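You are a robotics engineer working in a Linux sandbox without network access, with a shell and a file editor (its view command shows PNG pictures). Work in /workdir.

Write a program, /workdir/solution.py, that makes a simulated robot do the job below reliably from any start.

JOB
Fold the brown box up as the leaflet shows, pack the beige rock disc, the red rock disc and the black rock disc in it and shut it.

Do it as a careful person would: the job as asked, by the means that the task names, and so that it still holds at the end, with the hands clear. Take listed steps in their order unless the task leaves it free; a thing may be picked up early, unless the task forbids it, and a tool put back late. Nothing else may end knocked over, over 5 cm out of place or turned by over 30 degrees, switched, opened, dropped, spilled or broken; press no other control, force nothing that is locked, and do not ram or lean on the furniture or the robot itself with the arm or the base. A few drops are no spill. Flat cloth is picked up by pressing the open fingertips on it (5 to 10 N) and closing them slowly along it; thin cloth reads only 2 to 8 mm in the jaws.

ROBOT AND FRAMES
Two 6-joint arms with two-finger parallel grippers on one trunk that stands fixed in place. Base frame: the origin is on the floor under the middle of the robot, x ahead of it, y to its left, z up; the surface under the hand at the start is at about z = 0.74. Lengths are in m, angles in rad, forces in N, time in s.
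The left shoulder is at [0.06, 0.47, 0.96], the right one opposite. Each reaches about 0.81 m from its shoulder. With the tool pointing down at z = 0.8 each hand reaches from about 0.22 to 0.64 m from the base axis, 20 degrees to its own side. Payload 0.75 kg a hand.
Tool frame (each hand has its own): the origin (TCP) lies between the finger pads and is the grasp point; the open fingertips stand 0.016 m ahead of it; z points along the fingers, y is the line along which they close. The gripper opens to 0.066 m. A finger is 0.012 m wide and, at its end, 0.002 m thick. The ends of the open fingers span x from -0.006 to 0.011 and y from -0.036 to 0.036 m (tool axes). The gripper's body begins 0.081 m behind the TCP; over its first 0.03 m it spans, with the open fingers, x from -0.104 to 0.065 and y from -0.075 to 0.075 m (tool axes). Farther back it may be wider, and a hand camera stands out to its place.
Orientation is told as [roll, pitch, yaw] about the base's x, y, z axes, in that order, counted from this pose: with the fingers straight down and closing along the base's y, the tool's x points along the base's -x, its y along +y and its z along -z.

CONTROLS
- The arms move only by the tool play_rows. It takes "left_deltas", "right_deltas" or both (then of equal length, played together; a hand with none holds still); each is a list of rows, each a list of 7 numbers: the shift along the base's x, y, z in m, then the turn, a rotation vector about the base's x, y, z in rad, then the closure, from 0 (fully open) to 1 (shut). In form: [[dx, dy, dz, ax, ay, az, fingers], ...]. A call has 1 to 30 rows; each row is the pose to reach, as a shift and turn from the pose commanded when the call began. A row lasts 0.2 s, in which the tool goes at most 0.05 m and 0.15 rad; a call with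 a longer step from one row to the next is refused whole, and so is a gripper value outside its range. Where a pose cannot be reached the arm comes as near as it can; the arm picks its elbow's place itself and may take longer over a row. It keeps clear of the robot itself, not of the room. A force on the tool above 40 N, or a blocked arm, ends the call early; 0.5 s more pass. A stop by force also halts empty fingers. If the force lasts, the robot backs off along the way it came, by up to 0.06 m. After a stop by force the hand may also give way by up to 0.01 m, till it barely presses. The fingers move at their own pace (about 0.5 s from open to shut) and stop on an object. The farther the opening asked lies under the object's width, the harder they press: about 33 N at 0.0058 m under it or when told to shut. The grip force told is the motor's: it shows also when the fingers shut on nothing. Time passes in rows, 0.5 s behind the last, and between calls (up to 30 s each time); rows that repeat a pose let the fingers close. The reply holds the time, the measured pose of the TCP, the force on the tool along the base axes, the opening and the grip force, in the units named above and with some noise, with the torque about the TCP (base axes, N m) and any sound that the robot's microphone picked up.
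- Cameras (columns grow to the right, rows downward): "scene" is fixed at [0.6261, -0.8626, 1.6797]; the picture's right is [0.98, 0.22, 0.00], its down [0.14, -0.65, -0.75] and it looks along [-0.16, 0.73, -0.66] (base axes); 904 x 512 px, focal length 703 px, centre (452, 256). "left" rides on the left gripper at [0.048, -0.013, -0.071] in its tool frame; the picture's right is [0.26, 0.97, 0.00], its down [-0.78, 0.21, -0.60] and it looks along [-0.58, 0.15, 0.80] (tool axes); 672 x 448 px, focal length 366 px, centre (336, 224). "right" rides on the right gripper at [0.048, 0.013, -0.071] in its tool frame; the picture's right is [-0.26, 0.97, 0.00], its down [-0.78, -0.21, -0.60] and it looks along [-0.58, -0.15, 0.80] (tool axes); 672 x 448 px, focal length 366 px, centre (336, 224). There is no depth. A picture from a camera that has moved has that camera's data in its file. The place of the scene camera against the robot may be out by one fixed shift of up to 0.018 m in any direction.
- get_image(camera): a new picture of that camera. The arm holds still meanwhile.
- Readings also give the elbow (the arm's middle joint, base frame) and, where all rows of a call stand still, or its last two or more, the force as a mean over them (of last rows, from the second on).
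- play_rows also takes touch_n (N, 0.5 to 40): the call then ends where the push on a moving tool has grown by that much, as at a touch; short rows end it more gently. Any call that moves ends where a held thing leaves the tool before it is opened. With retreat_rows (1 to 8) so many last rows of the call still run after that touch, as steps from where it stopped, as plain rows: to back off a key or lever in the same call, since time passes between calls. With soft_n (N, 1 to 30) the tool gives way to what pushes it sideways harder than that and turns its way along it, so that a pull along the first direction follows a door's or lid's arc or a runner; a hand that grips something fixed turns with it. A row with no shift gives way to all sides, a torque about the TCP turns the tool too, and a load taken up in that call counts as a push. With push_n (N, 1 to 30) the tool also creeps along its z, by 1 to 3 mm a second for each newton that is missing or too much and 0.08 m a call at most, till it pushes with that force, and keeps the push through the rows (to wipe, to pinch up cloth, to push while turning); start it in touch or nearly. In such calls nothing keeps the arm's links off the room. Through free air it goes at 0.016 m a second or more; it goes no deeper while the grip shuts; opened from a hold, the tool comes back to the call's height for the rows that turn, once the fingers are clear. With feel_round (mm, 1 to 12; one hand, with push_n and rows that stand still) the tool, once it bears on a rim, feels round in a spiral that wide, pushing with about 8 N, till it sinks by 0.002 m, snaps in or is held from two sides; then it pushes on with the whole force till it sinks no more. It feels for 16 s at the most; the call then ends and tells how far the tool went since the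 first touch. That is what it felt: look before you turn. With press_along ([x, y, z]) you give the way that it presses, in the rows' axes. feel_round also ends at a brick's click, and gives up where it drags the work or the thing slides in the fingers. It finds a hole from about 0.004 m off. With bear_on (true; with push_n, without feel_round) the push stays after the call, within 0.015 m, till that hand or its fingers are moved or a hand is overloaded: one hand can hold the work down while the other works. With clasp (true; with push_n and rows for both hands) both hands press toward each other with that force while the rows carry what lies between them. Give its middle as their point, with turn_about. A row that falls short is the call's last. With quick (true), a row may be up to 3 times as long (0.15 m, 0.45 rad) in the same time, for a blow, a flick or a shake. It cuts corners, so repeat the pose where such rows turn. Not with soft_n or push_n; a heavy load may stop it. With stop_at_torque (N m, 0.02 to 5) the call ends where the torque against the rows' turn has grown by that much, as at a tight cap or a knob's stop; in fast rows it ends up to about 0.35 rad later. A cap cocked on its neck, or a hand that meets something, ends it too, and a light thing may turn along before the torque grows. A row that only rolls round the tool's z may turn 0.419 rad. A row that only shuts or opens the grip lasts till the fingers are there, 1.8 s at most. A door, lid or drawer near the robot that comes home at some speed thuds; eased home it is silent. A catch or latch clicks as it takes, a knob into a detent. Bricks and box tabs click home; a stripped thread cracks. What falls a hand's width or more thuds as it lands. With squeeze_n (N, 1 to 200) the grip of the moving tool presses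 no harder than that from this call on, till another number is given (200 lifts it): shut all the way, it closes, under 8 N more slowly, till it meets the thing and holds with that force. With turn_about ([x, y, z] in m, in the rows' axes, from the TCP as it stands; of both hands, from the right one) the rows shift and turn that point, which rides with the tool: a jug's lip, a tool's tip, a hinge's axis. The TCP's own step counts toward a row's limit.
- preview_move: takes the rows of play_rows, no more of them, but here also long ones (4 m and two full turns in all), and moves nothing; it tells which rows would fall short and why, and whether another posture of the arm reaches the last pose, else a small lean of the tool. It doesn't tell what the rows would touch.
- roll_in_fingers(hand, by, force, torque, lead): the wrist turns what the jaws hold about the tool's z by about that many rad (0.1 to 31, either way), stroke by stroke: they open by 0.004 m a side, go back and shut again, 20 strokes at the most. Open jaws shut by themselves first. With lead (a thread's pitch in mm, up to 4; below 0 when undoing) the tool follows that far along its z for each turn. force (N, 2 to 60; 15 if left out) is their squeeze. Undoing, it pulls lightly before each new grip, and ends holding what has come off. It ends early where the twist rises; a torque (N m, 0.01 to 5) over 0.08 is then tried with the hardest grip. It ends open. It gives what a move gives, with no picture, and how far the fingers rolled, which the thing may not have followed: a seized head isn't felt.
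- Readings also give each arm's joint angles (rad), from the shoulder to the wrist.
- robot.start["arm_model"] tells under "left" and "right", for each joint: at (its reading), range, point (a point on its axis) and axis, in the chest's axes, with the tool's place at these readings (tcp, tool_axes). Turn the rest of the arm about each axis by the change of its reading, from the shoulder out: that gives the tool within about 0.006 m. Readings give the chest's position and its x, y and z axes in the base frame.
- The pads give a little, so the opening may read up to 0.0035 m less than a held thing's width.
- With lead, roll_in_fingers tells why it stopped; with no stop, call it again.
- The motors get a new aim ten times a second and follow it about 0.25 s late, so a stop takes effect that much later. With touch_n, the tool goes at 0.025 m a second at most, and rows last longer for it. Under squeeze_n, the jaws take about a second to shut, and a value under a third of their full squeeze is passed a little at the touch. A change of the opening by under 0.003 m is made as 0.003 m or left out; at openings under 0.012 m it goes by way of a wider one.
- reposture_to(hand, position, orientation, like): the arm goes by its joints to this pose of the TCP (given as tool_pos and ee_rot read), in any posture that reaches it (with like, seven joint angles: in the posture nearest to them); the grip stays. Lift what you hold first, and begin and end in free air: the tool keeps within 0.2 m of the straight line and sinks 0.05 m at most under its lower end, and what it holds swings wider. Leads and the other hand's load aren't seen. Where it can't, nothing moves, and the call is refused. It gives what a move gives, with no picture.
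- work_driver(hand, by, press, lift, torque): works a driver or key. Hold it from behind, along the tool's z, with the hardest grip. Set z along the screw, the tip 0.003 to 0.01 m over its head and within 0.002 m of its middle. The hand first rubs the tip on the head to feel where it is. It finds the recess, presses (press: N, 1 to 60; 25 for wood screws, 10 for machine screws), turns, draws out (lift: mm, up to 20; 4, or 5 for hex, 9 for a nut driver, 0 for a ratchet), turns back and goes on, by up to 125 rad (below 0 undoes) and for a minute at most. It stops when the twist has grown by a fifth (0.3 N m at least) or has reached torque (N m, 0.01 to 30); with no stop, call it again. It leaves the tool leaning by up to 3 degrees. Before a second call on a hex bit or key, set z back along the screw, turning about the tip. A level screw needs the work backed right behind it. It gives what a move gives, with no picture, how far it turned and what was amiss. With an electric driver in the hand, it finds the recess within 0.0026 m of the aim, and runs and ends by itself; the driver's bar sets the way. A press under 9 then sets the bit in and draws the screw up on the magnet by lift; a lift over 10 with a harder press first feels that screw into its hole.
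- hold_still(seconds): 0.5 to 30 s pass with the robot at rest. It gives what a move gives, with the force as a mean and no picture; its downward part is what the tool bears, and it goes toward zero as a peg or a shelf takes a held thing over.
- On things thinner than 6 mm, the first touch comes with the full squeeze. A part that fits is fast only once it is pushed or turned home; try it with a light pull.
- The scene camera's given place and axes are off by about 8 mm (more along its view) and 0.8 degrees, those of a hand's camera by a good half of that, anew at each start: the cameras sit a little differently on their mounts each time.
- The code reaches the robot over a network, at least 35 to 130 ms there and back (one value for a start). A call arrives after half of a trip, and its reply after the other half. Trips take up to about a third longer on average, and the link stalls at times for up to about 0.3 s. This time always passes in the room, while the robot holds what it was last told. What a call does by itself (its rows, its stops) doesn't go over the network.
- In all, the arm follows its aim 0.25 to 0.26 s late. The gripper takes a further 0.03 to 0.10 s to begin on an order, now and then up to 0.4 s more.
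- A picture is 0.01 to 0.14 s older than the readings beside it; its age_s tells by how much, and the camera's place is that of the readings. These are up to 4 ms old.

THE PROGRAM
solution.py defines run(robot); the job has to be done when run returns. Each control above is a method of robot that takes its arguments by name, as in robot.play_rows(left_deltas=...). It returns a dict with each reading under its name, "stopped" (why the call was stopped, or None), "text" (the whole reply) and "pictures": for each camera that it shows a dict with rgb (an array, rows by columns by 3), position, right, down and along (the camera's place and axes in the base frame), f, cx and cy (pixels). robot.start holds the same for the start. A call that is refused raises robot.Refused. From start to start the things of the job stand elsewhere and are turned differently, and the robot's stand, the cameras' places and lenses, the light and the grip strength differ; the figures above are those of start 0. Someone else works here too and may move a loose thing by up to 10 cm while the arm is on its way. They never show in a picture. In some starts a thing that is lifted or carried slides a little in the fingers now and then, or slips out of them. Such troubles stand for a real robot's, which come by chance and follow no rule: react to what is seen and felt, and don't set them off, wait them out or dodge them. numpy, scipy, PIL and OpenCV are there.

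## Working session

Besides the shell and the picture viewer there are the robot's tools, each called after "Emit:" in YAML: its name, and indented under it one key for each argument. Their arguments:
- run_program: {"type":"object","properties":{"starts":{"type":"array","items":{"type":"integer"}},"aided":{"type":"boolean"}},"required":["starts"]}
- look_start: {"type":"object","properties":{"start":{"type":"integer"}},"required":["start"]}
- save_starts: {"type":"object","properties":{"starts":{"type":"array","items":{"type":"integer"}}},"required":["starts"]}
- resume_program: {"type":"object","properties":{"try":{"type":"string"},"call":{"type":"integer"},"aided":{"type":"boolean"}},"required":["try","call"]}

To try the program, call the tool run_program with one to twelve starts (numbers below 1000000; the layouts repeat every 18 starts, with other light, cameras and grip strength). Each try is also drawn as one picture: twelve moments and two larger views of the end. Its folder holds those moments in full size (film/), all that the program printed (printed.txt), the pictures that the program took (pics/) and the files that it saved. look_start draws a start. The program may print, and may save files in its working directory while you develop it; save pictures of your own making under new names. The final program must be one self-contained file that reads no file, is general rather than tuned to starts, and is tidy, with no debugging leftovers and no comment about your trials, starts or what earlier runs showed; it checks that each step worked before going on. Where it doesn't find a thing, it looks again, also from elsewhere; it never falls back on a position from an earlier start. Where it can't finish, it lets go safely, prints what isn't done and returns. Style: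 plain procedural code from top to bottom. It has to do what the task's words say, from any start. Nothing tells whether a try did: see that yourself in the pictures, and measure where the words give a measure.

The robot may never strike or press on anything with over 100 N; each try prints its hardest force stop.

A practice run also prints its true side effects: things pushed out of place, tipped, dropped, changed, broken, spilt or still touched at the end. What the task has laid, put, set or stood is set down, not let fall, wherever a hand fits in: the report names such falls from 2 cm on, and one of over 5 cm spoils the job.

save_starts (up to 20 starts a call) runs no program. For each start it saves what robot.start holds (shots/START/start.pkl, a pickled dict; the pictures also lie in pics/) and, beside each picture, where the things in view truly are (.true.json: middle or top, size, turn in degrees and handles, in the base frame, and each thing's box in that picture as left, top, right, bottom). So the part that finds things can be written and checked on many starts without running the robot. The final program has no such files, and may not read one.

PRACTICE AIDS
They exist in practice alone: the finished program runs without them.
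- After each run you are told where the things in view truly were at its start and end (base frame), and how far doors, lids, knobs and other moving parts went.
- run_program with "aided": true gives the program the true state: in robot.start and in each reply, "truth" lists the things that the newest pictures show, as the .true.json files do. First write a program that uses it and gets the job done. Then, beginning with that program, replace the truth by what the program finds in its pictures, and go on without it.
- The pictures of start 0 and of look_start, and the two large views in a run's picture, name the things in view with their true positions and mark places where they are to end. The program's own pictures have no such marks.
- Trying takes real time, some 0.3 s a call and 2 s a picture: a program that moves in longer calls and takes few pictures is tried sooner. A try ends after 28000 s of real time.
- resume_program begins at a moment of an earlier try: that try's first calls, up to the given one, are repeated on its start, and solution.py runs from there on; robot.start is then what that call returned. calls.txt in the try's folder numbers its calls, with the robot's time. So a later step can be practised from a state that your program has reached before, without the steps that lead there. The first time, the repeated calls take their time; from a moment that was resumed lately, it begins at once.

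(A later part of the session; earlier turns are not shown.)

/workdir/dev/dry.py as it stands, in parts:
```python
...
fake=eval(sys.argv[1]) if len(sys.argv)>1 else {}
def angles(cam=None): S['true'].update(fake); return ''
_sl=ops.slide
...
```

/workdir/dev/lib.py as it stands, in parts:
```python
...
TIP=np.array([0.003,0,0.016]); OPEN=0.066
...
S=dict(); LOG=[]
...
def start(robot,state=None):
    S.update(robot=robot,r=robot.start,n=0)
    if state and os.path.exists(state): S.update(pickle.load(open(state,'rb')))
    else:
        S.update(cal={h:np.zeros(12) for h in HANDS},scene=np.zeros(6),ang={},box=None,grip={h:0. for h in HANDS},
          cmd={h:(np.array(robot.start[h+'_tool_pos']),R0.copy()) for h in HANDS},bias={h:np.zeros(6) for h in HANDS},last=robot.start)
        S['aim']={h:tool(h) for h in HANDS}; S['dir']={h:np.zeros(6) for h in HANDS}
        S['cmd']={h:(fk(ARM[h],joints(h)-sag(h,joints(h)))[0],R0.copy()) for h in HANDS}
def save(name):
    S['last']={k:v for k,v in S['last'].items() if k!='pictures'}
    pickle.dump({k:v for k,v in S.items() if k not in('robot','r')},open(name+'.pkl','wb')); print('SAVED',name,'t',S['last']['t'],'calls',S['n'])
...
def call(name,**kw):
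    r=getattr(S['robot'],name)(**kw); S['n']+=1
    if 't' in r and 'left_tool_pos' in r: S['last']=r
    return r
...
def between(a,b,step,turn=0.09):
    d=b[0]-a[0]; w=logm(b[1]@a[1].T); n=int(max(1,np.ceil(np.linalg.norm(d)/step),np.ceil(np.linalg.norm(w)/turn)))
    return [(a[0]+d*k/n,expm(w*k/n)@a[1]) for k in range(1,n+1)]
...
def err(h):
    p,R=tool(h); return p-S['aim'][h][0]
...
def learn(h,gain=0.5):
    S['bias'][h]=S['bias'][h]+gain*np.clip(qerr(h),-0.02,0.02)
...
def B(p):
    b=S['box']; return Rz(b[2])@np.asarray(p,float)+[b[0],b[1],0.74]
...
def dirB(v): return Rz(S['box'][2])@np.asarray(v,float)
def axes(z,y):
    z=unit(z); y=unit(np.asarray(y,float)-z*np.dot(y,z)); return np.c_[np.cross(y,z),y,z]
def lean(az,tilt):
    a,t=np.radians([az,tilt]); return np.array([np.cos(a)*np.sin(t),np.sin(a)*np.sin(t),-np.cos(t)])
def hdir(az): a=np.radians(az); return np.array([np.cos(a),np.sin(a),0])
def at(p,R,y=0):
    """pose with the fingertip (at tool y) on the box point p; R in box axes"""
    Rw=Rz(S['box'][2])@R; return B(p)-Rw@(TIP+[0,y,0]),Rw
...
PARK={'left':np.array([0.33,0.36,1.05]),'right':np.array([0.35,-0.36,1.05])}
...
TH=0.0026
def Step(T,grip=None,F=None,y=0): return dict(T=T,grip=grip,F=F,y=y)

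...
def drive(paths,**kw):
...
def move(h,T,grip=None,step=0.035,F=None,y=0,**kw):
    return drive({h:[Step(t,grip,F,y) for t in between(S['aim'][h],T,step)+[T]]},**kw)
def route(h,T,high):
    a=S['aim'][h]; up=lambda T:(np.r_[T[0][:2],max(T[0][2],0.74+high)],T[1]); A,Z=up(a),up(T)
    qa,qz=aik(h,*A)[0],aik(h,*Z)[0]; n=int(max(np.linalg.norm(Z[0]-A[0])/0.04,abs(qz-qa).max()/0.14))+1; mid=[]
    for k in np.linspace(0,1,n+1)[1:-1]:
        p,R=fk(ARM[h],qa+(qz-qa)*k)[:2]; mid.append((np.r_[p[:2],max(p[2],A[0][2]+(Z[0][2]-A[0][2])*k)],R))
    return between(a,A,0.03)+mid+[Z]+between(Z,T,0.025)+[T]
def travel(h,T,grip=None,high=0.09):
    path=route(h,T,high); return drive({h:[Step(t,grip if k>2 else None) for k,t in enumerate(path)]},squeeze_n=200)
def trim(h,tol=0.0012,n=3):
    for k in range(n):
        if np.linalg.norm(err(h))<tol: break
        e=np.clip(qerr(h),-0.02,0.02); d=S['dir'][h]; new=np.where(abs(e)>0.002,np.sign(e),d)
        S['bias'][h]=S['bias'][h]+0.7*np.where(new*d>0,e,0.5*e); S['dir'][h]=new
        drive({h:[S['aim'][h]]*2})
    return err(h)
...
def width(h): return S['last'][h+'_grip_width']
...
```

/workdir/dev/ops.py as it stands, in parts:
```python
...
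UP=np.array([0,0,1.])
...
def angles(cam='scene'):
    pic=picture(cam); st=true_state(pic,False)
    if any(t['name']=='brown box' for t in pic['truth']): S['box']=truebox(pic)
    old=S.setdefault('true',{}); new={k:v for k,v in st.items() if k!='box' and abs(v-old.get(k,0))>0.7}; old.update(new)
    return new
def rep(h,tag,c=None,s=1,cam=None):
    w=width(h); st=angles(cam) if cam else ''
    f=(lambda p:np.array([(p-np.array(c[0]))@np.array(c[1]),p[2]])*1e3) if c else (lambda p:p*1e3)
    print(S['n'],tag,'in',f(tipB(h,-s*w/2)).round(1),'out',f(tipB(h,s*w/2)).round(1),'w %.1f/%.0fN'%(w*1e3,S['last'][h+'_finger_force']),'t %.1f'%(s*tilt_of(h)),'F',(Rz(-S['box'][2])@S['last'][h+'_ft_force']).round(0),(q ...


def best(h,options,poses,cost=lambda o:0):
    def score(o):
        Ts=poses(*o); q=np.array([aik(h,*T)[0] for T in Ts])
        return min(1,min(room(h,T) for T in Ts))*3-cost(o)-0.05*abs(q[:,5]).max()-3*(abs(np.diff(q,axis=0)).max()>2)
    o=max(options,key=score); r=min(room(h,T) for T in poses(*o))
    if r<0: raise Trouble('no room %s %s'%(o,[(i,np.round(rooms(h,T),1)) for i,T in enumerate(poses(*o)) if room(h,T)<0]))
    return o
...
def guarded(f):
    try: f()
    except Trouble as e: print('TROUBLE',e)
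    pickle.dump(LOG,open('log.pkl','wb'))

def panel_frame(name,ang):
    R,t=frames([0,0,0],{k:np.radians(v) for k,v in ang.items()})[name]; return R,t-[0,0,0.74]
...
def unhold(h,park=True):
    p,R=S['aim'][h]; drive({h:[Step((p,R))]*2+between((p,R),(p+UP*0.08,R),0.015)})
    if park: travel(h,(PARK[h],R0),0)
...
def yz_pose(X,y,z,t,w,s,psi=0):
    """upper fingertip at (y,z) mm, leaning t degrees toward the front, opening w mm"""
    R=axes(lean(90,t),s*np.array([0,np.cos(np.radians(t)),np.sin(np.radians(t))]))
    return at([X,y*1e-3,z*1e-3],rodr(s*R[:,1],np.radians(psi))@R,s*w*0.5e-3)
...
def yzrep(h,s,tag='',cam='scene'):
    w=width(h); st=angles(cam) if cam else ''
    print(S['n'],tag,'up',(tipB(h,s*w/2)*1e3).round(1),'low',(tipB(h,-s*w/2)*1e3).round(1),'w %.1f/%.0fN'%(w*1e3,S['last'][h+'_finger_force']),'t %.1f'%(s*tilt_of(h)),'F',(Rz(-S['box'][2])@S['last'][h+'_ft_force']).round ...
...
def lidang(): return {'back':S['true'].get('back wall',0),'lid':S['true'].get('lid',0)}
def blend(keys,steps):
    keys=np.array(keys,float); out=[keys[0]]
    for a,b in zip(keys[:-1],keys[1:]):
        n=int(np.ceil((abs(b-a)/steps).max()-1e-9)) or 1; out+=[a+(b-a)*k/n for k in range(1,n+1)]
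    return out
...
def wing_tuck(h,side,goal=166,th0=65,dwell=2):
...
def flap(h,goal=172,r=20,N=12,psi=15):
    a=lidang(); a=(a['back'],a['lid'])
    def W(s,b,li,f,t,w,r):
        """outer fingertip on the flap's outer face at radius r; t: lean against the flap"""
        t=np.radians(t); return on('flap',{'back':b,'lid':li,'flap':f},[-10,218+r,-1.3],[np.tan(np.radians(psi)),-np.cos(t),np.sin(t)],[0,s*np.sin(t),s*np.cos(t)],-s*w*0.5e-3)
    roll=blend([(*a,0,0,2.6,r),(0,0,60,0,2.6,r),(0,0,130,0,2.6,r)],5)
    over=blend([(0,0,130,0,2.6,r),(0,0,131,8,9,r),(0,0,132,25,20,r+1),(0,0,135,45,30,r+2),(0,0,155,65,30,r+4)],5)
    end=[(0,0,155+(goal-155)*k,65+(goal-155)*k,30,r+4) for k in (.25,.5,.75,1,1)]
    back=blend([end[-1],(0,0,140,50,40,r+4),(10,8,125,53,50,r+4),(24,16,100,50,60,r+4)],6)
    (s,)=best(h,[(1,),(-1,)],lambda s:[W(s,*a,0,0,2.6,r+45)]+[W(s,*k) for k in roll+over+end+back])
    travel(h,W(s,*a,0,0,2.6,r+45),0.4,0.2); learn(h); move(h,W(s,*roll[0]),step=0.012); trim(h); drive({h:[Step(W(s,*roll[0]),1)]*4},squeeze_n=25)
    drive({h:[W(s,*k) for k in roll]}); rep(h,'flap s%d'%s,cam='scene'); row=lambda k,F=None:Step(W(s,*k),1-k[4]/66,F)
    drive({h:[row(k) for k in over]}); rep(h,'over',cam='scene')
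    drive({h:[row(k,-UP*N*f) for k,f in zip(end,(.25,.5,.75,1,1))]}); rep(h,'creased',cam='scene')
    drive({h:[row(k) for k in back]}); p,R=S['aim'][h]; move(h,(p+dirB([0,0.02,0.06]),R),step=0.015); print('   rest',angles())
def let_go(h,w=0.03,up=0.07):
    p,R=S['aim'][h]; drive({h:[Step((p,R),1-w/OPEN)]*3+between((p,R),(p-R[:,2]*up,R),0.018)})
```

View /workdir/v/top0.png

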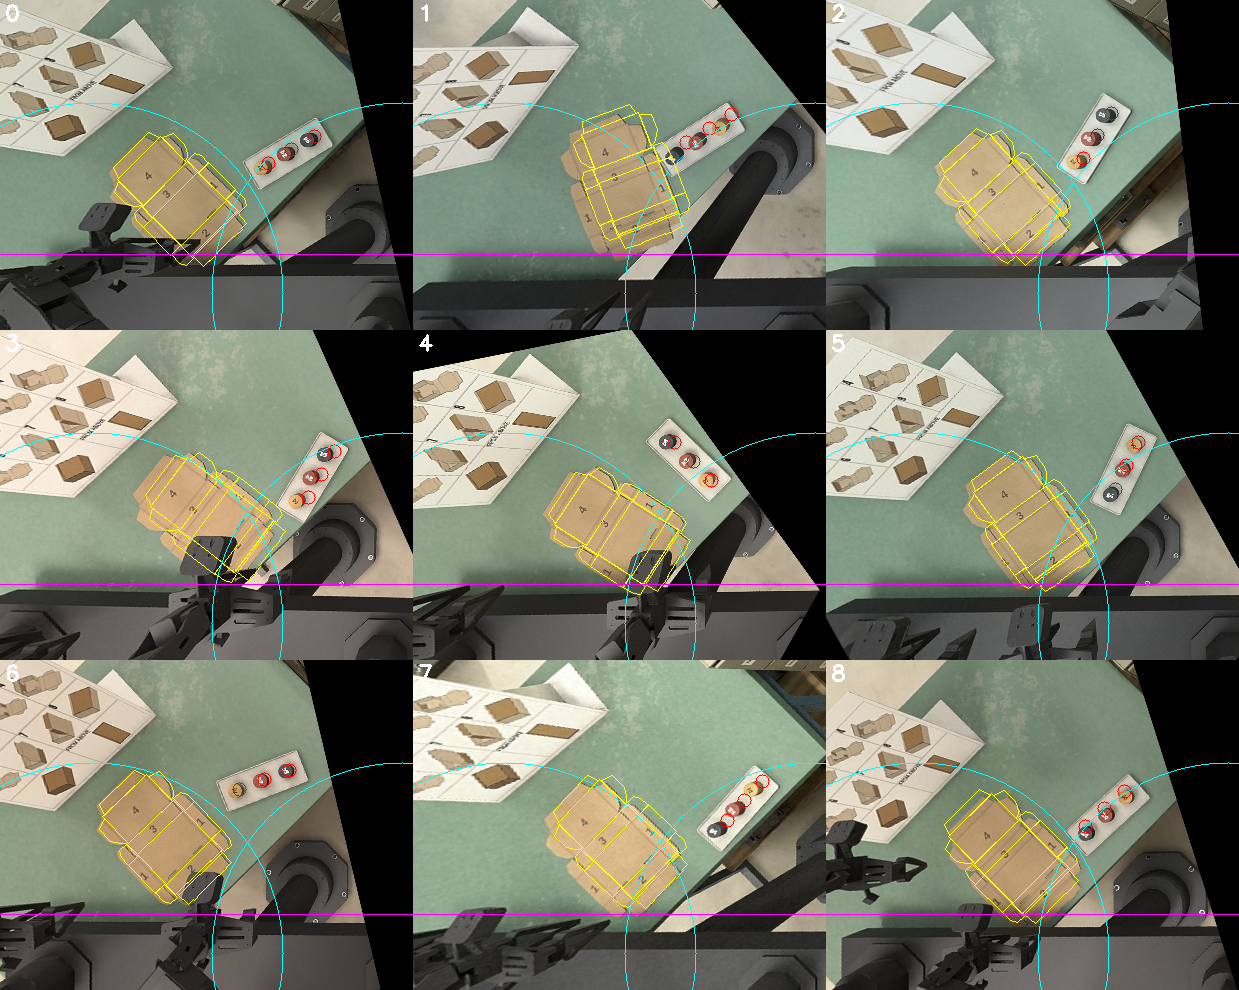

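```bash
cd /workdir; cat >> dev/ops.py <<'E'
def pack(h,p,slot):
    d=p[:2]-[0.06,0.47*SIDE[h]]; az0=np.degrees(np.arctan2(d[1],d[0]))
    def P(c,az,tilt,s,up=0):
        R=axes(lean(az,tilt),s*hdir(az+90)); t=np.radians(tilt)
        return c+UP*(0.003+0.004*np.sin(t)+up)+hdir(az)*0.006*np.tan(t)-R@TIP,R
    A=lambda tilt,s,az,up=0:P(np.r_[p[:2],0.744],az0,tilt,s,up)
    Z=lambda tilt,s,az,up=0:P(B([*slot,TH]),np.degrees(S['box'][2])+az,tilt,s,up)
    o=best(h,[(t,s,az) for t in range(15,51,5) for s in (1,-1) for az in (90,100,110)],lambda *o:[A(*o),A(*o,0.07),Z(*o,0.07),Z(*o)],lambda o:0.02*o[0]+0.005*abs(o[2]-90))
    travel(h,A(*o,0.03),0.05,0.085); learn(h); move(h,A(*o),step=0.01); drive({h:[Step(A(*o),1)]*4},squeeze_n=28); print(o,'w',width(h),err(h))
    drive({h:route(h,Z(*o,0.03),0.085)}); learn(h); print('w',width(h),err(h)); move(h,Z(*o,-0.001),step=0.006); print(err(h),S['last'][h+'_ft_force'])
    drive({h:[Step(Z(*o),1-(width(h)+0.009)/OPEN)]*3+[Z(*o,u) for u in (0.01,0.025,0.05,0.075)]})
def grip_front(h,X,psi=27):
    Y=lambda s,z,y=-58,w=0:yz_pose(X,y,z,0,w,s,psi)
    (s,)=best(h,[(1,),(-1,)],lambda s:[Y(s,60),Y(s,20)],lambda o:-0.5*o[0])
    travel(h,Y(s,55),1-26/66,0.08); learn(h); move(h,Y(s,22),step=0.012); drive({h:[Step(Y(s,22),1)]*4},squeeze_n=25); yzrep(h,s,'gripped')
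def shut(h,c=20,X=-0.02,psi=10):
    a=lidang(); a=(a['back'],a['lid']); w=60
    def P(s,b,l,t,off=0):
        R,o=panel_frame('lid',{'back':b,'lid':l}); p=(R@[0,0.218-c*1e-3,-0.0013-off*1e-3]+o)*1e3
        return yz_pose(X,p[1],p[2],t,w,s,-psi)
    way=[(*a,-35,10),(50,a[1],-35,0),(80,a[1],-22,0),(90,a[1]+8,-12,0),(90,35,0,0),(90,45,0,0),(88,60,0,0),(84,73,0,0),(84,82,0,0),(90,88,0,0),(90,90,0,0)]
    (s,)=best(h,[(1,),(-1,)],lambda s:[P(s,*k) for k in blend(way[:5],6)])
    T=P(s,*way[0]); T0=(T[0]+dirB([0,0.03,0.02]),T[1])
    travel(h,T0,1-w/66,0.15); learn(h); move(h,T,step=0.012)
    def go(i,j,N=0):
        drive({h:[Step(P(s,*k),None,-UP*N) for k in blend(way[i:j+1]+[way[j]],3)]}); yzrep(h,s,str(way[j]))
    go(0,2); go(2,4); let_go('right',0.026,0.08); travel('right',(PARK['right'],R0),0); save('half')
    for i in range(4,10): go(i,i+1,2)
    for N in (6,12,20): go(10,10,N)
    p,R=S['aim'][h]; drive({h:[Step((p,R))]*2+between((p,R),(p+UP*0.08,R),0.012)}); print(angles()); call('hold_still',seconds=10); print(angles())
E
cat > solution.py <<'E'
import sys; sys.path.insert(0,'/workdir/dev')
from ops import *
def job():
    angles(); unhold('right',False); travel('left',(PARK['left'],R0),0,0.15)
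    for p,slot in zip([(0.495,-0.156),(0.552,-0.099),(0.608,-0.043)],[(-0.048,0.022),(0.048,0.022),(0,0.012)]): pack('right',np.array(p),slot)
    travel('right',(PARK['right'],R0),0); print(angles()); save('packed')
    grip_front('right',0.06); shut('left')
def run(robot):
    start(robot,'/workdir/runs/069_start17/flap.pkl'); guarded(job)
E
python3 dev/dry.py "{}" 2>&1| grep -v '>> None' | tail -32
```

```text
(20, 1, 100) w 0.0634 [0. 0. 0.]
w 0.0634 [0. 0. 0.]
[0. 0. 0.] [0, 0, 20]
(15, 1, 90) w 0.0634 [0. 0. 0.]
w 0.0634 [0. 0. 0.]
[0. 0. 0.] [0, 0, 20]
(35, 1, 90) w 0.0634 [0. 0. 0.]
w 0.0634 [0. 0. 0.]
[0. 0. 0.] [0, 0, 20]

SAVE packed 47.69999999999999
377 gripped up [ 60.  -26.3  22. ] low [ 60.  -89.7  22. ] w 63.4/0N t 0.0 F [ 0.  0. 20.] 
380 (80, 13.8, -22, 0) up [-20.   64.4 136.9] low [-20.    8.2 159.6] w 60.6/0N t -22.0 F [ 0.  0. 20.] 
381 (90, 35, 0, 0) up [-20.    9.3 121.7] low [-20.  -51.3 121.7] w 60.6/0N t 0.0 F [ 0.  0. 20.] 
SAVE half 71.59999999999998
384 (90, 45, 0, 0) up [-20.   -3.3 111.4] low [-20.  -63.9 111.4] w 60.6/0N t 0.0 F [ 0.  0. 20.] 
385 (88, 60, 0, 0) up [-20.  -15.1  95. ] low [-20.  -75.7  95. ] w 60.6/0N t -0.0 F [ 0.  0. 20.] 
386 (84, 73, 0, 0) up [-20.  -19.1  81.9] low [-20.  -79.7  81.9] w 60.6/0N t 0.0 F [ 0.  0. 20.] 
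387 (84, 82, 0, 0) up [-20.  -23.9  68.1] low [-20.  -84.5  68.1] w 60.6/0N t 0.0 F [ 0.  0. 20.] 
388 (90, 88, 0, 0) up [-20.  -31.4  49.1] low [-20.  -92.   49.1] w 60.6/0N t -0.0 F [ 0.  0. 20.] 
389 (90, 90, 0, 0) up [-20.  -31.5  45.8] low [-20.  -92.1  45.8] w 60.6/0N t 0.0 F [ 0.  0. 20.] 
390 (90, 90, 0, 0) up [-20.  -31.5  45.8] low [-20.  -92.1  45.8] w 60.6/0N t 0.0 F [ 0.  0. 20.] 
391 (90, 90, 0, 0) up [-20.  -31.5  45.8] low [-20.  -92.1  45.8] w 60.6/0N t 0.0 F [ 0.  0. 20.] 
392 (90, 90, 0, 0) up [-20.  -31.5  45.8] low [-20.  -92.1  45.8] w 60.6/0N t 0.0 F [ 0.  0. 20.] 
```

Emit:
resume_program:
  try: "069_start17"
  call: 353
  aided: true

```text
start 17: the program ran to its end; ended at 769 s after 44 calls; force stops 1, the hardest at 40 N; side effects: disc box lid is still touched; picture: runs/070_start17/film.png
truly, at the start (base frame, m): brown box middle [0.323, 0.096, 0.741], turned -53.0 degrees; rock disc middle [0.495, -0.156, 0.753], turned -60.0 degrees; brown box inside top [0.325, 0.097, 0.743], turned -53.0 degrees; rock disc middle [0.552, -0.099, 0.753], turned -45.0 degrees; rock disc middle [0.608, -0.043, 0.753], turned -30.0 degrees; brown box back wall middle [0.39, 0.147, 0.741], turned to -0.0 degrees (shut 90.0, open 0.0); brown box front wall middle [0.257, 0.046, 0.741], turned to -0.0 degrees (shut 90.0, open 0.0); brown box right side middle [0.395, 0.002, 0.741], turned to 0.0 degrees (shut 90.0, open 0.0); brown box wall top middle [0.237, 0.031, 0.741], turned to -0.0 degrees (shut 90.0, open 0.0); brown box right front ear middle [0.327, -0.049, 0.741], turned to -0.0 degrees (shut 90.0, open 0.0); brown box right back ear middle [0.461, 0.053, 0.741], turned to 0.0 degrees (shut 90.0, open 0.0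); brown box left side middle [0.252, 0.19, 0.741], turned to 0.0 degrees (shut 90.0, open 0.0); brown box inner wall middle [0.218, 0.016, 0.741], turned to 0.0 degrees (shut 90.0, open 0.0); brown box lid middle [0.452, 0.194, 0.741], turned to -0.0 degrees (shut 90.0, open 0.0); brown box left back ear middle [0.318, 0.24, 0.741], turned to 0.0 degrees (shut 90.0, open 0.0); brown box left front ear middle [0.184, 0.138, 0.741], turned to -0.0 degrees (shut 90.0, open 0.0)
truly, at the end (base frame, m): brown box middle [0.313, -0.047, 0.741], turned 1.0 degrees; rock disc middle [0.257, -0.022, 0.752], turned 3.0 degrees; brown box inside top [0.313, -0.045, 0.743], turned 1.0 degrees; rock disc middle [0.361, -0.022, 0.752], turned 8.0 degrees; rock disc middle [0.309, -0.03, 0.752], turned 23.0 degrees; brown box lid flap middle [0.314, -0.078, 0.852], turned to 90.9 degrees (shut 90.0, open 0.0); brown box lid middle [0.313, -0.026, 0.825], turned to 43.6 degrees (shut 90.0, open 0.0); brown box wall top middle [0.314, -0.105, 0.785], turned to 89.2 degrees (shut 90.0, open 0.0); brown box left lid wing middle [0.22, -0.041, 0.816], turned to 86.5 degrees (shut 90.0, open 0.0); brown box inner wall middle [0.314, -0.101, 0.764], turned to 89.8 degrees (shut 90.0, open 0.0); brown box front wall middle [0.314, -0.109, 0.763], turned to 89.3 degrees (shut 90.0, open 0.0); brown box right lid wing middle [0.409, -0.037, 0.816], turned to 76.2 degrees (shut 90.0, open 0.0); brown box back wall middle [0.312, 0.014, 0.763], turned to 91.1 degrees (shut 90.0, open 0.0); brown box left side middle [0.216, -0.049, 0.763], turned to 89.5 degrees (shut 90.0, open 0.0); brown box left back ear middle [0.239, 0.005, 0.763], turned to 102.6 degrees (shut 90.0, open 0.0); brown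 box right side middle [0.41, -0.045, 0.763], turned to 88.8 degrees (shut 90.0, open 0.0)
truly, parts that move: brown box back wall turns from 90 (shut) to 0 (open) degrees: -0 at the start, -0 to 91.1 on the way, 91.1 at the end; brown box front wall turns from 90 (shut) to 0 (open) degrees: -0 at the start, -0 to 89.6 on the way, 89.3 at the end; brown box right side turns from 90 (shut) to 0 (open) degrees: 0 at the start, 0 to 90.4 on the way, 88.8 at the end; brown box wall top turns from 90 (shut) to 0 (open) degrees: -0 at the start, -0 to 90.4 on the way, 89.2 at the end; brown box right front ear turns from 90 (shut) to 0 (open) degrees: -0 at the start, -0 to -0 on the way, -0 at the end; brown box right back ear turns from 90 (shut) to 0 (open) degrees: 0 at the start, 0 to 90.4 on the way, 90.3 at the end; brown box left side turns from 90 (shut) to 0 (open) degrees: 0 at the start, 0 to 89.5 on the way, 89.5 at the end; brown box inner wall turns from 90 (shut) to 0 (open) degrees: 0 at the start, 0 to 91.9 on the way, 89.8 at the end
(20, 1, 100) w 0.0404 [-0.0022 -0.0003 -0.0016]
w 0.0404 [-0.0064 -0.0016 -0.0024]
[-0.0027 -0.0003 -0.0023] [-2.5, -10.2, 4.2]
(15, 1, 90) w 0.0404 [0.001  0.0007 0.0004]
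w 0.0404 [-0.0028  0.0009 -0.0002]
[-0.0012  0.0025  0.0002] [2.2, 5.8, 7.9]
(35, 1, 90) w 0.0406 [-0.0002  0.0029  0.0018]
w 0.0406 [-0.0055  0.0016 -0.0014]
[-0.0013  0.0048  0.0017] [-1.7, -4.6, 4.9]
{}
SAVED packed t 733.1 calls 376
380 gripped up [ 58.8 -53.1  22. ] low [ 58.8 -61.7  22. ] w 8.6/24N t 0.1 F [-1. -9.  4.] {'inner wall': 90.2}
384 (80, 13.8, -22, 0) up [-18.8  65.9 137.6] low [-18.8  10.6 160.3] w 59.8/0N t -22.3 F [-3.  2. -2.] {'lid': 31.6, 'back wall': 66.9}
386 (90, 35, 0, 0) up [-12.8  46.6 127.3] low [-13.2 -15.2 125.9] w 61.8/7N t 1.3 F [-12.  16.  15.] {'lid': 38.5, 'right lid wing': 79.5, 'back wall': 70.9}
SAVED half t 759.4 calls 388
390 (90, 45, 0, 0) up [-13.9  22.7 109.6] low [-30.6 -34.7 109.3] w 59.8/1N t 0.3 F [-3.  5.  2.] {'lid': 37.7, 'wall top': 89.3, 'right lid wing': 81.5, 'back wall': 86.3}
392 (88, 60, 0, 0) up [-14.2   8.   99.7] low [-18.9 -52.   99.9] w 60.2/2N t -0.2 F [-2.  5. 12.] {'lid': 44.1, 'right lid wing': 79.8, 'back wall': 90.7, 'left back ear': 90.7}
394 (84, 73, 0, 0) up [-13.3   7.4  99.6] low [-16.5 -53.5 100.7] w 61.0/4N t -1.1 F [-4.  9. 23.] {'right lid wing': 77.8, 'left back ear': 95.4}
396 (84, 82, 0, 0) up [-13.7   7.3  99. ] low [-17.9 -53.6 101.1] w 61.1/5N t -1.9 F [-6. 17. 32.] {'right lid wing': 76.5, 'left back ear': 100.1}
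  >> stopped in row 4 (left hand): the force on the tool passed its limit at 40 N (the readings are from after the stop); the commanded pose is now the measured one []
TROUBLE stopped
```

View /workdir/runs/070_start17/film.png

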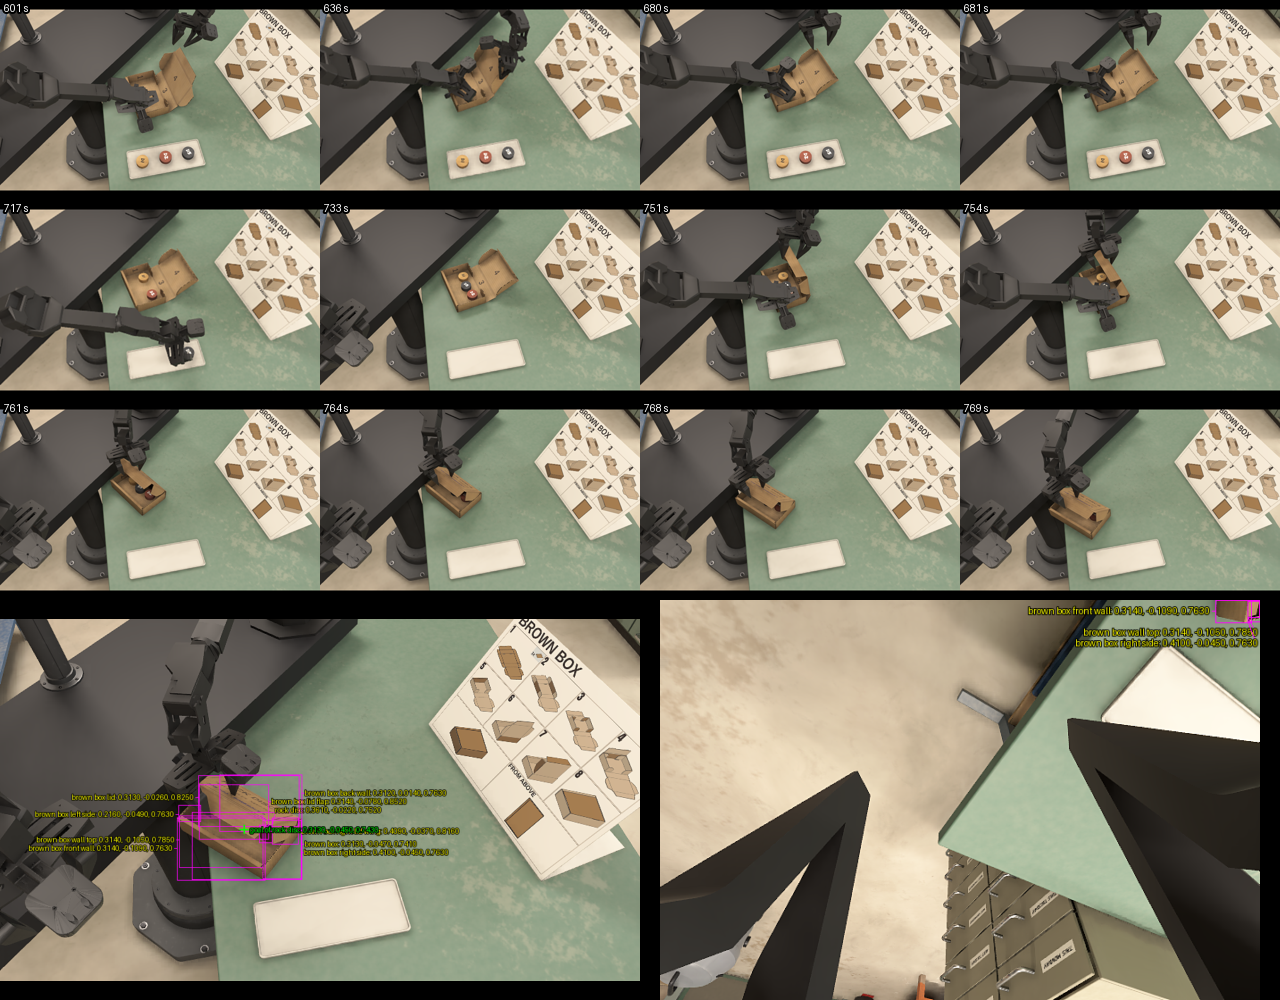

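```bash
cd /workdir; python3 - <<'E'
s=open('dev/ops.py').read()
a=s.index("def shut("); s=s[:a]+'''def hold_rim(h,X=0.04,w=0.05,N=10):
    P=lambda s,tilt,z=0:at([X,-0.058,0.0458+0.004*np.sin(np.radians(tilt))+z],axes(lean(90,tilt),[s,0,0]))
    o=best(h,[(s,t) for s in (1,-1) for t in (45,40,35)],lambda *o:[P(*o),P(*o,0.03)],lambda o:0.02*(45-o[1])+0.5*(P(*o)[1][2,0]>0))
    travel(h,P(*o,0.012),1-w/OPEN,0.08); learn(h); trim(h); T=P(*o)
    drive({h:[Step(t) for t in between(S['aim'][h],T,0.004)]+[Step(T,None,-UP*N*k) for k in (0.3,0.6,1,1)]}); rep(h,'rim %s'%(o,))
def shut(h,X=-0.015,w=0.05):
    a=lidang(); a=(a['back'],a['lid']); b0=S['box'].copy()
    def P(s,b,l,t,c,off=0):
        R,o=panel_frame('lid',{'back':b,'lid':l}); Q=axes(lean(90,t),[s,0,0]); fwd=np.array([0,-np.cos(np.radians(t)),-np.sin(np.radians(t))])
        return at(R@[X,0.218-c*1e-3,-0.0013-off*1e-3]+o-fwd*0.004*np.clip((180-b-l)/20,0,1),Q)
    way=[(*a,-40,30,12),(a[0]+15,a[1]+12,-40,30,3),(80,a[1]+14,-30,27,0),(90,32,-20,22,0),(90,43,-15,18,0),(90,56,-10,16,0),(89,70,-10,16,0),(88,80,-10,16,0),(90,86,-10,16,0),(90,90,-10,16,0)]
    (s,)=best(h,[(1,),(-1,)],lambda s:[P(s,*k) for k in blend(way,6)],lambda o:0.5*(dirB([0,1,0])@P(*o,*way[-1])[1][:,0]>0))
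    T=P(s,*way[0]); T0=(T[0]+dirB([0,0.04,0.02]),T[1])
    travel(h,T0,1-w/OPEN,0.15); learn(h); move(h,T,step=0.012)
    def go(i,j,N=0):
        drive({h:[Step(P(s,*k),None,-UP*N) for k in blend(way[i:j+1]+[way[j]],3)]}); rep(h,str(way[j]),cam='scene'); print('     ',((S['box']-b0)*[1e3,1e3,57.3]).round(1)); S['box']=b0.copy()
    go(0,2); go(2,3); save('half'); go(3,4); go(4,5); unhold('right')
    for i in range(5,9): go(i,i+1,2)
    for N in (6,12,18): go(9,9,N)
    p,R=S['aim'][h]; drive({h:[Step((p,R))]*2+between((p,R),(p+UP*0.08,R),0.012)}); print(angles()); call('hold_still',seconds=10); print(angles())
'''
s=s.replace("; rep(h,'creased',cam='scene')\n    drive({h:[row(k) for k in back]})","; call('hold_still',seconds=10); rep(h,'creased',cam='scene')\n    drive({h:[row(k) for k in back]})")
open('dev/ops.py','w').write(s)
E
cat > solution.py <<'E'
import sys; sys.path.insert(0,'/workdir/dev')
from ops import *
def job():
    angles()
    for side in ('right','left'): wing_tuck('left',side,171,S['true'][side+' lid wing'],12)
    flap('left',179); save('flap')
    angles(); unhold('right',False); travel('left',(PARK['left'],R0),0,0.15)
    for p,slot in zip([(0.495,-0.156),(0.552,-0.099),(0.608,-0.043)],[(-0.048,0.022),(0.048,0.022),(0,0.012)]): pack('right',np.array(p),slot)
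    print(angles()); save('packed')
    hold_rim('right'); shut('left')
def run(robot):
    start(robot,'/workdir/runs/069_start17/wings.pkl'); guarded(job)
E
sed -i "s/def angles(cam=None): S\['true'\].update(fake); return ''/def angles(cam=None): S['true'].update(fake if S['n']>int(sys.argv[2] if len(sys.argv)>2 else 0) else {}); return ''/" dev/dry.py
python3 dev/dry.py "{'back wall':17,'lid':14}" 356 2>&1| grep -v '>> None' | tail -42
```

```text
343 right wing tuck s-1 psi0 w7.5 in [ 66.6 108.7 109.7] out [ 66.6 153.7  84.1] w 51.8/0N t -29.7 F [ 0.  0. 20.] [0. 0. 0. 0. 0. 0.] 
   rest 
346 left wing tuck s-1 psi0 w7.5 in [-66.6 108.7 109.7] out [-66.6 153.7  84.1] w 51.8/0N t -29.7 F [ 0.  0. 20.] [0. 0. 0. 0. 0. 0.] 
   rest 
351 flap s-1 in [-10.  185.3  -0. ] out [-10.  225.   33.3] w 51.8/0N t 40.0 F [ 0.  0. 20.] [0. 0. 0. 0. 0. 0.] 
352 over in [-10.  155.9  12.6] out [-10.  207.7  12.6] w 51.8/0N t 0.0 F [ 0.  0. 20.] [0. 0. 0. 0. 0. 0.] 
354 creased in [-10.  153.1   3. ] out [-10.  204.9   3. ] w 51.8/0N t 0.0 F [ 0.  0. 20.] [0. 0. 0. 0. 0. 0.] 
   rest 
SAVE flap 51.80000000000001
(20, 1, 100) w 0.0634 [0. 0. 0.]
w 0.0634 [0. 0. 0.]
[0. 0. 0.] [0, 0, 20]
(20, 1, 90) w 0.0634 [0. 0. 0.]
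w 0.0634 [0. 0. 0.]
[0. 0. 0.] [0, 0, 20]
(35, 1, 90) w 0.0634 [0. 0. 0.]
w 0.0634 [0. 0. 0.]
[0. 0. 0.] [0, 0, 20]

SAVE packed 95.20000000000003
378 rim (-1, 35) in [ 71.7 -58.   48.1] out [  8.3 -58.   48.1] w 63.4/0N t 0.0 F [ 0.  0. 20.] [0. 0. 0. 0. 0. 0.] 
Traceback (most recent call last):
  File "/workdir/dev/dry.py", line 25, in <module>
    solution.run(Dry())
    ~~~~~~~~~~~~^^^^^^^
  File "/workdir/solution.py", line 12, in run
    start(robot,'/workdir/runs/069_start17/wings.pkl'); guarded(job)
                                                        ~~~~~~~^^^^^
  File "/workdir/dev/dry.py", line 24, in <lambda>
    ops.angles=solution.angles=angles; ops.save=solution.save=lambda n:print('SAVE',n,S['last']['t']); solution.guarded=lambda f:f()
                                                                                                                                 ~^^
  File "/workdir/solution.py", line 10, in job
    hold_rim('right'); shut('left')
                       ~~~~^^^^^^^^
  File "/workdir/dev/ops.py", line 322, in shut
    (s,)=best(h,[(1,),(-1,)],lambda s:[P(s,*k) for k in blend(way,6)],lambda o:0.5*(dirB([0,1,0])@P(*o,*way[-1])[1][:,0]>0))
         ~~~~^^^^^^^^^^^^^^^^^^^^^^^^^^^^^^^^^^^^^^^^^^^^^^^^^^^^^^^^^^^^^^^^^^^^^^^^^^^^^^^^^^^^^^^^^^^^^^^^^^^^^^^^^^^^^^^
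  File "/workdir/dev/ops.py", line 28, in best
    if r<0: raise Trouble('no room %s %s'%(o,[(i,np.round(rooms(h,T),1)) for i,T in enumerate(poses(*o)) if room(h,T)<0]))
            ^^^^^^^^^^^^^^^^^^^^^^^^^^^^^^^^^^^^^^^^^^^^^^^^^^^^^^^^^^^^^^^^^^^^^^^^^^^^^^^^^^^^^^^^^^^^^^^^^^^^^^^^^^^^^^
lib.Trouble: no room (-1,) [(20, array([13.4,  5.3,  7.2,  8.3, -0. ])), (21, array([13.2,  5.1,  6.8,  8.3, -0. ])), (22, array([12.9,  5. ,  6.7,  8.3, -0. ]))]
```

```bash
cd /workdir; sed -i 's/lambda s:\[P(s,\*k) for k in blend(way,6)\],lambda o:0.5\*(dirB/lambda s:[P(s,*k) for k in blend(way[:6],6)],lambda o:0.5*(dirB/' dev/ops.py; python3 dev/dry.py "{'back wall':17,'lid':14}" 356 2>&1| grep -v '>> None' | grep -v '^  *\[0' | tail -16
```

```text
382 (90, 32, -20, 22, 0) in [ 10.9  18.  121.3] out [-40.9  18.  121.3] w 51.8/0N t 0.0 F [ 0.  0. 20.] [0. 0. 0. 0. 0. 0.] 
SAVE half 111.20000000000003
   low room 382 {'left': array([14.7,  5.6, 14.9,  8. ,  0.6])}
383 (90, 43, -15, 18, 0) in [ 10.9   1.3 114.1] out [-40.9   1.3 114.1] w 51.8/0N t 0.0 F [ 0.  0. 20.] [0. 0. 0. 0. 0. 0.] 
   low room 383 {'left': array([13.9,  5.5,  8.4,  8.3,  0. ])}
384 (90, 56, -10, 16, 0) in [ 10.9 -14.5  99.3] out [-40.9 -14.5  99.3] w 51.8/0N t -0.0 F [ 0.  0. 20.] [0. 0. 0. 0. 0. 0.] 
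   low room 384 {'right': array([12.7,  2.1, 21.2,  8.3,  0.3])}
387 (89, 70, -10, 16, 0) in [ 10.9 -24.2  79.9] out [-40.9 -24.2  79.9] w 51.8/0N t -0.0 F [ 0.  0. 20.] [0. 0. 0. 0. 0. 0.] 
388 (88, 80, -10, 16, 0) in [ 10.9 -29.5  65.6] out [-40.9 -29.5  65.6] w 51.8/0N t 0.0 F [ 0.  0. 20.] [0. 0. 0. 0. 0. 0.] 
389 (90, 86, -10, 16, 0) in [ 10.9 -34.7  52.4] out [-40.9 -34.7  52.4] w 51.8/0N t -0.0 F [ 0.  0. 20.] [0. 0. 0. 0. 0. 0.] 
390 (90, 90, -10, 16, 0) in [ 10.9 -35.8  45.8] out [-40.9 -35.8  45.8] w 51.8/0N t -0.0 F [ 0.  0. 20.] [0. 0. 0. 0. 0. 0.] 
391 (90, 90, -10, 16, 0) in [ 10.9 -35.8  45.8] out [-40.9 -35.8  45.8] w 51.8/0N t -0.0 F [ 0.  0. 20.] [0. 0. 0. 0. 0. 0.] 
392 (90, 90, -10, 16, 0) in [ 10.9 -35.8  45.8] out [-40.9 -35.8  45.8] w 51.8/0N t -0.0 F [ 0.  0. 20.] [0. 0. 0. 0. 0. 0.] 
393 (90, 90, -10, 16, 0) in [ 10.9 -35.8  45.8] out [-40.9 -35.8  45.8] w 51.8/0N t -0.0 F [ 0.  0. 20.] [0. 0. 0. 0. 0. 0.] 
```

Emit:
resume_program:
  try: "069_start17"
  call: 341
  aided: true

```text
start 17: the program ran to its end; ended at 825 s after 90 calls; force stops 0; side effects: none; picture: runs/071_start17/film.png
truly, at the start (base frame, m): brown box middle [0.323, 0.096, 0.741], turned -53.0 degrees; rock disc middle [0.495, -0.156, 0.753], turned -60.0 degrees; brown box inside top [0.325, 0.097, 0.743], turned -53.0 degrees; rock disc middle [0.552, -0.099, 0.753], turned -45.0 degrees; rock disc middle [0.608, -0.043, 0.753], turned -30.0 degrees; brown box back wall middle [0.39, 0.147, 0.741], turned to -0.0 degrees (shut 90.0, open 0.0); brown box front wall middle [0.257, 0.046, 0.741], turned to -0.0 degrees (shut 90.0, open 0.0); brown box right side middle [0.395, 0.002, 0.741], turned to 0.0 degrees (shut 90.0, open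 0.0); brown box wall top middle [0.237, 0.031, 0.741], turned to -0.0 degrees (shut 90.0, open 0.0); brown box right front ear middle [0.327, -0.049, 0.741], turned to -0.0 degrees (shut 90.0, open 0.0); brown box right back ear middle [0.461, 0.053, 0.741], turned to 0.0 degrees (shut 90.0, open 0.0); brown box left side middle [0.252, 0.19, 0.741], turned to 0.0 degrees (shut 90.0, open 0.0); brown box inner wall middle [0.218, 0.016, 0.741], turned to 0.0 degrees (shut 90.0, open 0.0); brown box lid middle [0.452, 0.194, 0.741], turned to -0.0 degrees (shut 90.0, open 0.0); brown box left back ear middle [0.318, 0.24, 0.741], turned to 0.0 degrees (shut 90.0, open 0.0); brown box left front ear middle [0.184, 0.138, 0.741], turned to -0.0 degrees (shut 90.0, open 0.0)
truly, at the end (base frame, m): brown box middle [0.31, 0.101, 0.741], turned -33.0 degrees; rock disc middle [0.275, 0.149, 0.752], turned -28.0 degrees; brown box inside top [0.31, 0.103, 0.743], turned -33.0 degrees; rock disc middle [0.362, 0.091, 0.752], turned -23.0 degrees; rock disc middle [0.314, 0.112, 0.752], turned -10.0 degrees; brown box lid flap middle [0.334, 0.14, 0.877], turned to 103.0 degrees (shut 90.0, open 0.0); brown box wall top middle [0.278, 0.052, 0.785], turned to 90.4 degrees (shut 90.0, open 0.0); brown box lid middle [0.35, 0.164, 0.83], turned to 53.0 degrees (shut 90.0, open 0.0); brown box inner wall middle [0.28, 0.055, 0.763], turned to 88.6 degrees (shut 90.0, open 0.0); brown box front wall middle [0.276, 0.049, 0.763], turned to 89.3 degrees (shut 90.0, open 0.0); brown box left lid wing middle [0.266, 0.199, 0.829], turned to 97.9 degrees (shut 90.0, open 0.0); brown box right lid wing middle [0.417, 0.103, 0.829], turned to 97.7 degrees (shut 90.0, open 0.0);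 brown box left side middle [0.228, 0.154, 0.763], turned to 89.6 degrees (shut 90.0, open 0.0); brown box left back ear middle [0.28, 0.19, 0.763], turned to 89.0 degrees (shut 90.0, open 0.0); brown box back wall middle [0.35, 0.165, 0.758], turned to 51.2 degrees (shut 90.0, open 0.0); brown box right side middle [0.391, 0.049, 0.763], turned to 89.6 degrees (shut 90.0, open 0.0)
truly, parts that move: brown box back wall turns from 90 (shut) to 0 (open) degrees: -0 at the start, -0 to 90.6 on the way, 51.2 at the end; brown box front wall turns from 90 (shut) to 0 (open) degrees: -0 at the start, -0 to 89.6 on the way, 89.3 at the end; brown box right side turns from 90 (shut) to 0 (open) degrees: 0 at the start, 0 to 90.4 on the way, 89.6 at the end; brown box wall top turns from 90 (shut) to 0 (open) degrees: -0 at the start, -0 to 90.4 on the way, 90.4 at the end; brown box right front ear turns from 90 (shut) to 0 (open) degrees: -0 at the start, -0 to -0 on the way, -0 at the end; brown box right back ear turns from 90 (shut) to 0 (open) degrees: 0 at the start, 0 to 90.4 on the way, 88.5 at the end; brown box left side turns from 90 (shut) to 0 (open) degrees: 0 at the start, 0 to 89.6 on the way, 89.6 at the end; brown box inner wall turns from 90 (shut) to 0 (open) degrees: 0 at the start, 0 to 91.9 on the way, 88.6 at the end
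w 0.0404 [-0.0022 -0.0003 -0.0006]
w 0.0404 [-0.0057  0.0011  0.0009]
[-0.0039  0.0008 -0.0008] [-3.7, -9.2, 3.0]
(15, 1, 90) w 0.0404 [ 0.0003 -0.0001 -0.0013]
w 0.0404 [-0.0033  0.0017  0.0007]
[-0.0022  0.0002 -0.0008] [-3.1, -5.9, 3.9]
(35, 1, 90) w 0.0406 [0.0002 0.0016 0.001 ]
w 0.0406 [-0.0049  0.002   0.0013]
[-0.0026  0.0018  0.0002] [-2.0, -6.4, 3.5]
{}
SAVED packed t 770.1 calls 396
401 rim (-1, 35) in [ 66.3 -64.9  41.7] out [ 16.6 -63.8  42. ] w 49.7/0N t 0.3 F [ 0.  1. 11.] [ -1.  -2. -14.  15.  -7. -38.] 
405 (80, 25.4, -30, 27, 0) in [  9.2  56.6 124.6] out [-40.4  56.3 124.6] w 49.6/0N t 0.0 F [ 3.  1. -1.] [12.  3. -6.  5.  1.  4.] {'lid': 33.8, 'back wall': 72.5}
      [-0.1  0.   0. ]
407 (90, 32, -20, 22, 0) in [ 10.6  22.4 120.3] out [-38.9  21.8 119.9] w 49.6/0N t -0.4 F [-3.  2.  2.] [ 10.   4. -11.  -3.  13.   4.] {'back wall': 87.7}
      [-0.1  0.   0. ]
SAVED half t 790.5 calls 407
409 (90, 43, -15, 18, 0) in [ 11.1   7.8 112. ] out [-38.6   7.6 111.8] w 49.7/0N t -0.2 F [-5.  3.  1.] [14. -0. -7.  2.  7. 11.] {'lid': 40.8, 'back wall': 90.6, 'left back ear': 90.0}
      [-0.1  0.   0. ]
411 (90, 56, -10, 16, 0) in [11.7 -6.1 97.8] out [-38.   -6.4  97.6] w 49.7/0N t -0.2 F [-5.  2.  3.] [17.  2. -8.  5.  6. 10.] {'lid': 53.6}
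      [-0.1  0.   0. ]
415 (89, 70, -10, 16, 0) in [ 12.3 -17.8  78.4] out [-37.1 -17.7  78.1] w 49.4/0N t -0.3 F [-0.  1.  4.] [ 9. -2. -2.  7.  8. -3.] {'lid': 67.6}
      [-0.8 -1.2  0.7]
417 (88, 80, -10, 16, 0) in [ 10.1 -22.   63.4] out [-39.6 -22.   63.7] w 49.7/0N t 0.4 F [-2.  2.  4.] [12. -2. -4.  3. -1. -3.] {'lid': 77.5}
      [-0.8 -1.2  0.7]
419 (90, 86, -10, 16, 0) in [ 11.  -24.4  50.9] out [-38.6 -24.5  51. ] w 49.6/0N t 0.1 F [-3.  3.  4.] [16. -0. -5.  6.  1. -1.] {'lid': 86.0}
      [-0.8 -2.   0.6]
421 (90, 90, -10, 16, 0) in [ 11.7 -26.4  45.1] out [-37.7 -26.9  45.1] w 49.4/0N t -0.0 F [0. 2. 3.] [16.  0. -4.  4.  3. -2.] {'lid': 90.3}
      [-0.7 -1.8  0.4]
423 (90, 90, -10, 16, 0) in [  9.8 -26.6  41.1] out [-40.  -26.8  41.4] w 49.8/1N t 0.3 F [1. 1. 4.] [14. -7. -7.  4.  6.  2.] {'lid': 92.8}
      [-0.7 -1.8  0.4]
425 (90, 90, -10, 16, 0) in [  9.6 -27.4  40.3] out [-40.4 -27.4  40.5] w 50.0/1N t 0.3 F [ 5. -1.  9.] [12. -9. -7.  4.  8.  4.] {}
      [-0.7 -1.8  0.4]
427 (90, 90, -10, 16, 0) in [  9.5 -27.1  39.7] out [-40.5 -27.1  39.8] w 50.0/1N t 0.1 F [ 6. -1. 16.] [10. -9. -9. 11. 12. -3.] {}
      [-0.7 -1.8  0.4]
{'lid': 53.0, 'left back ear': 89.0, 'back wall': 51.2}
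{}
```

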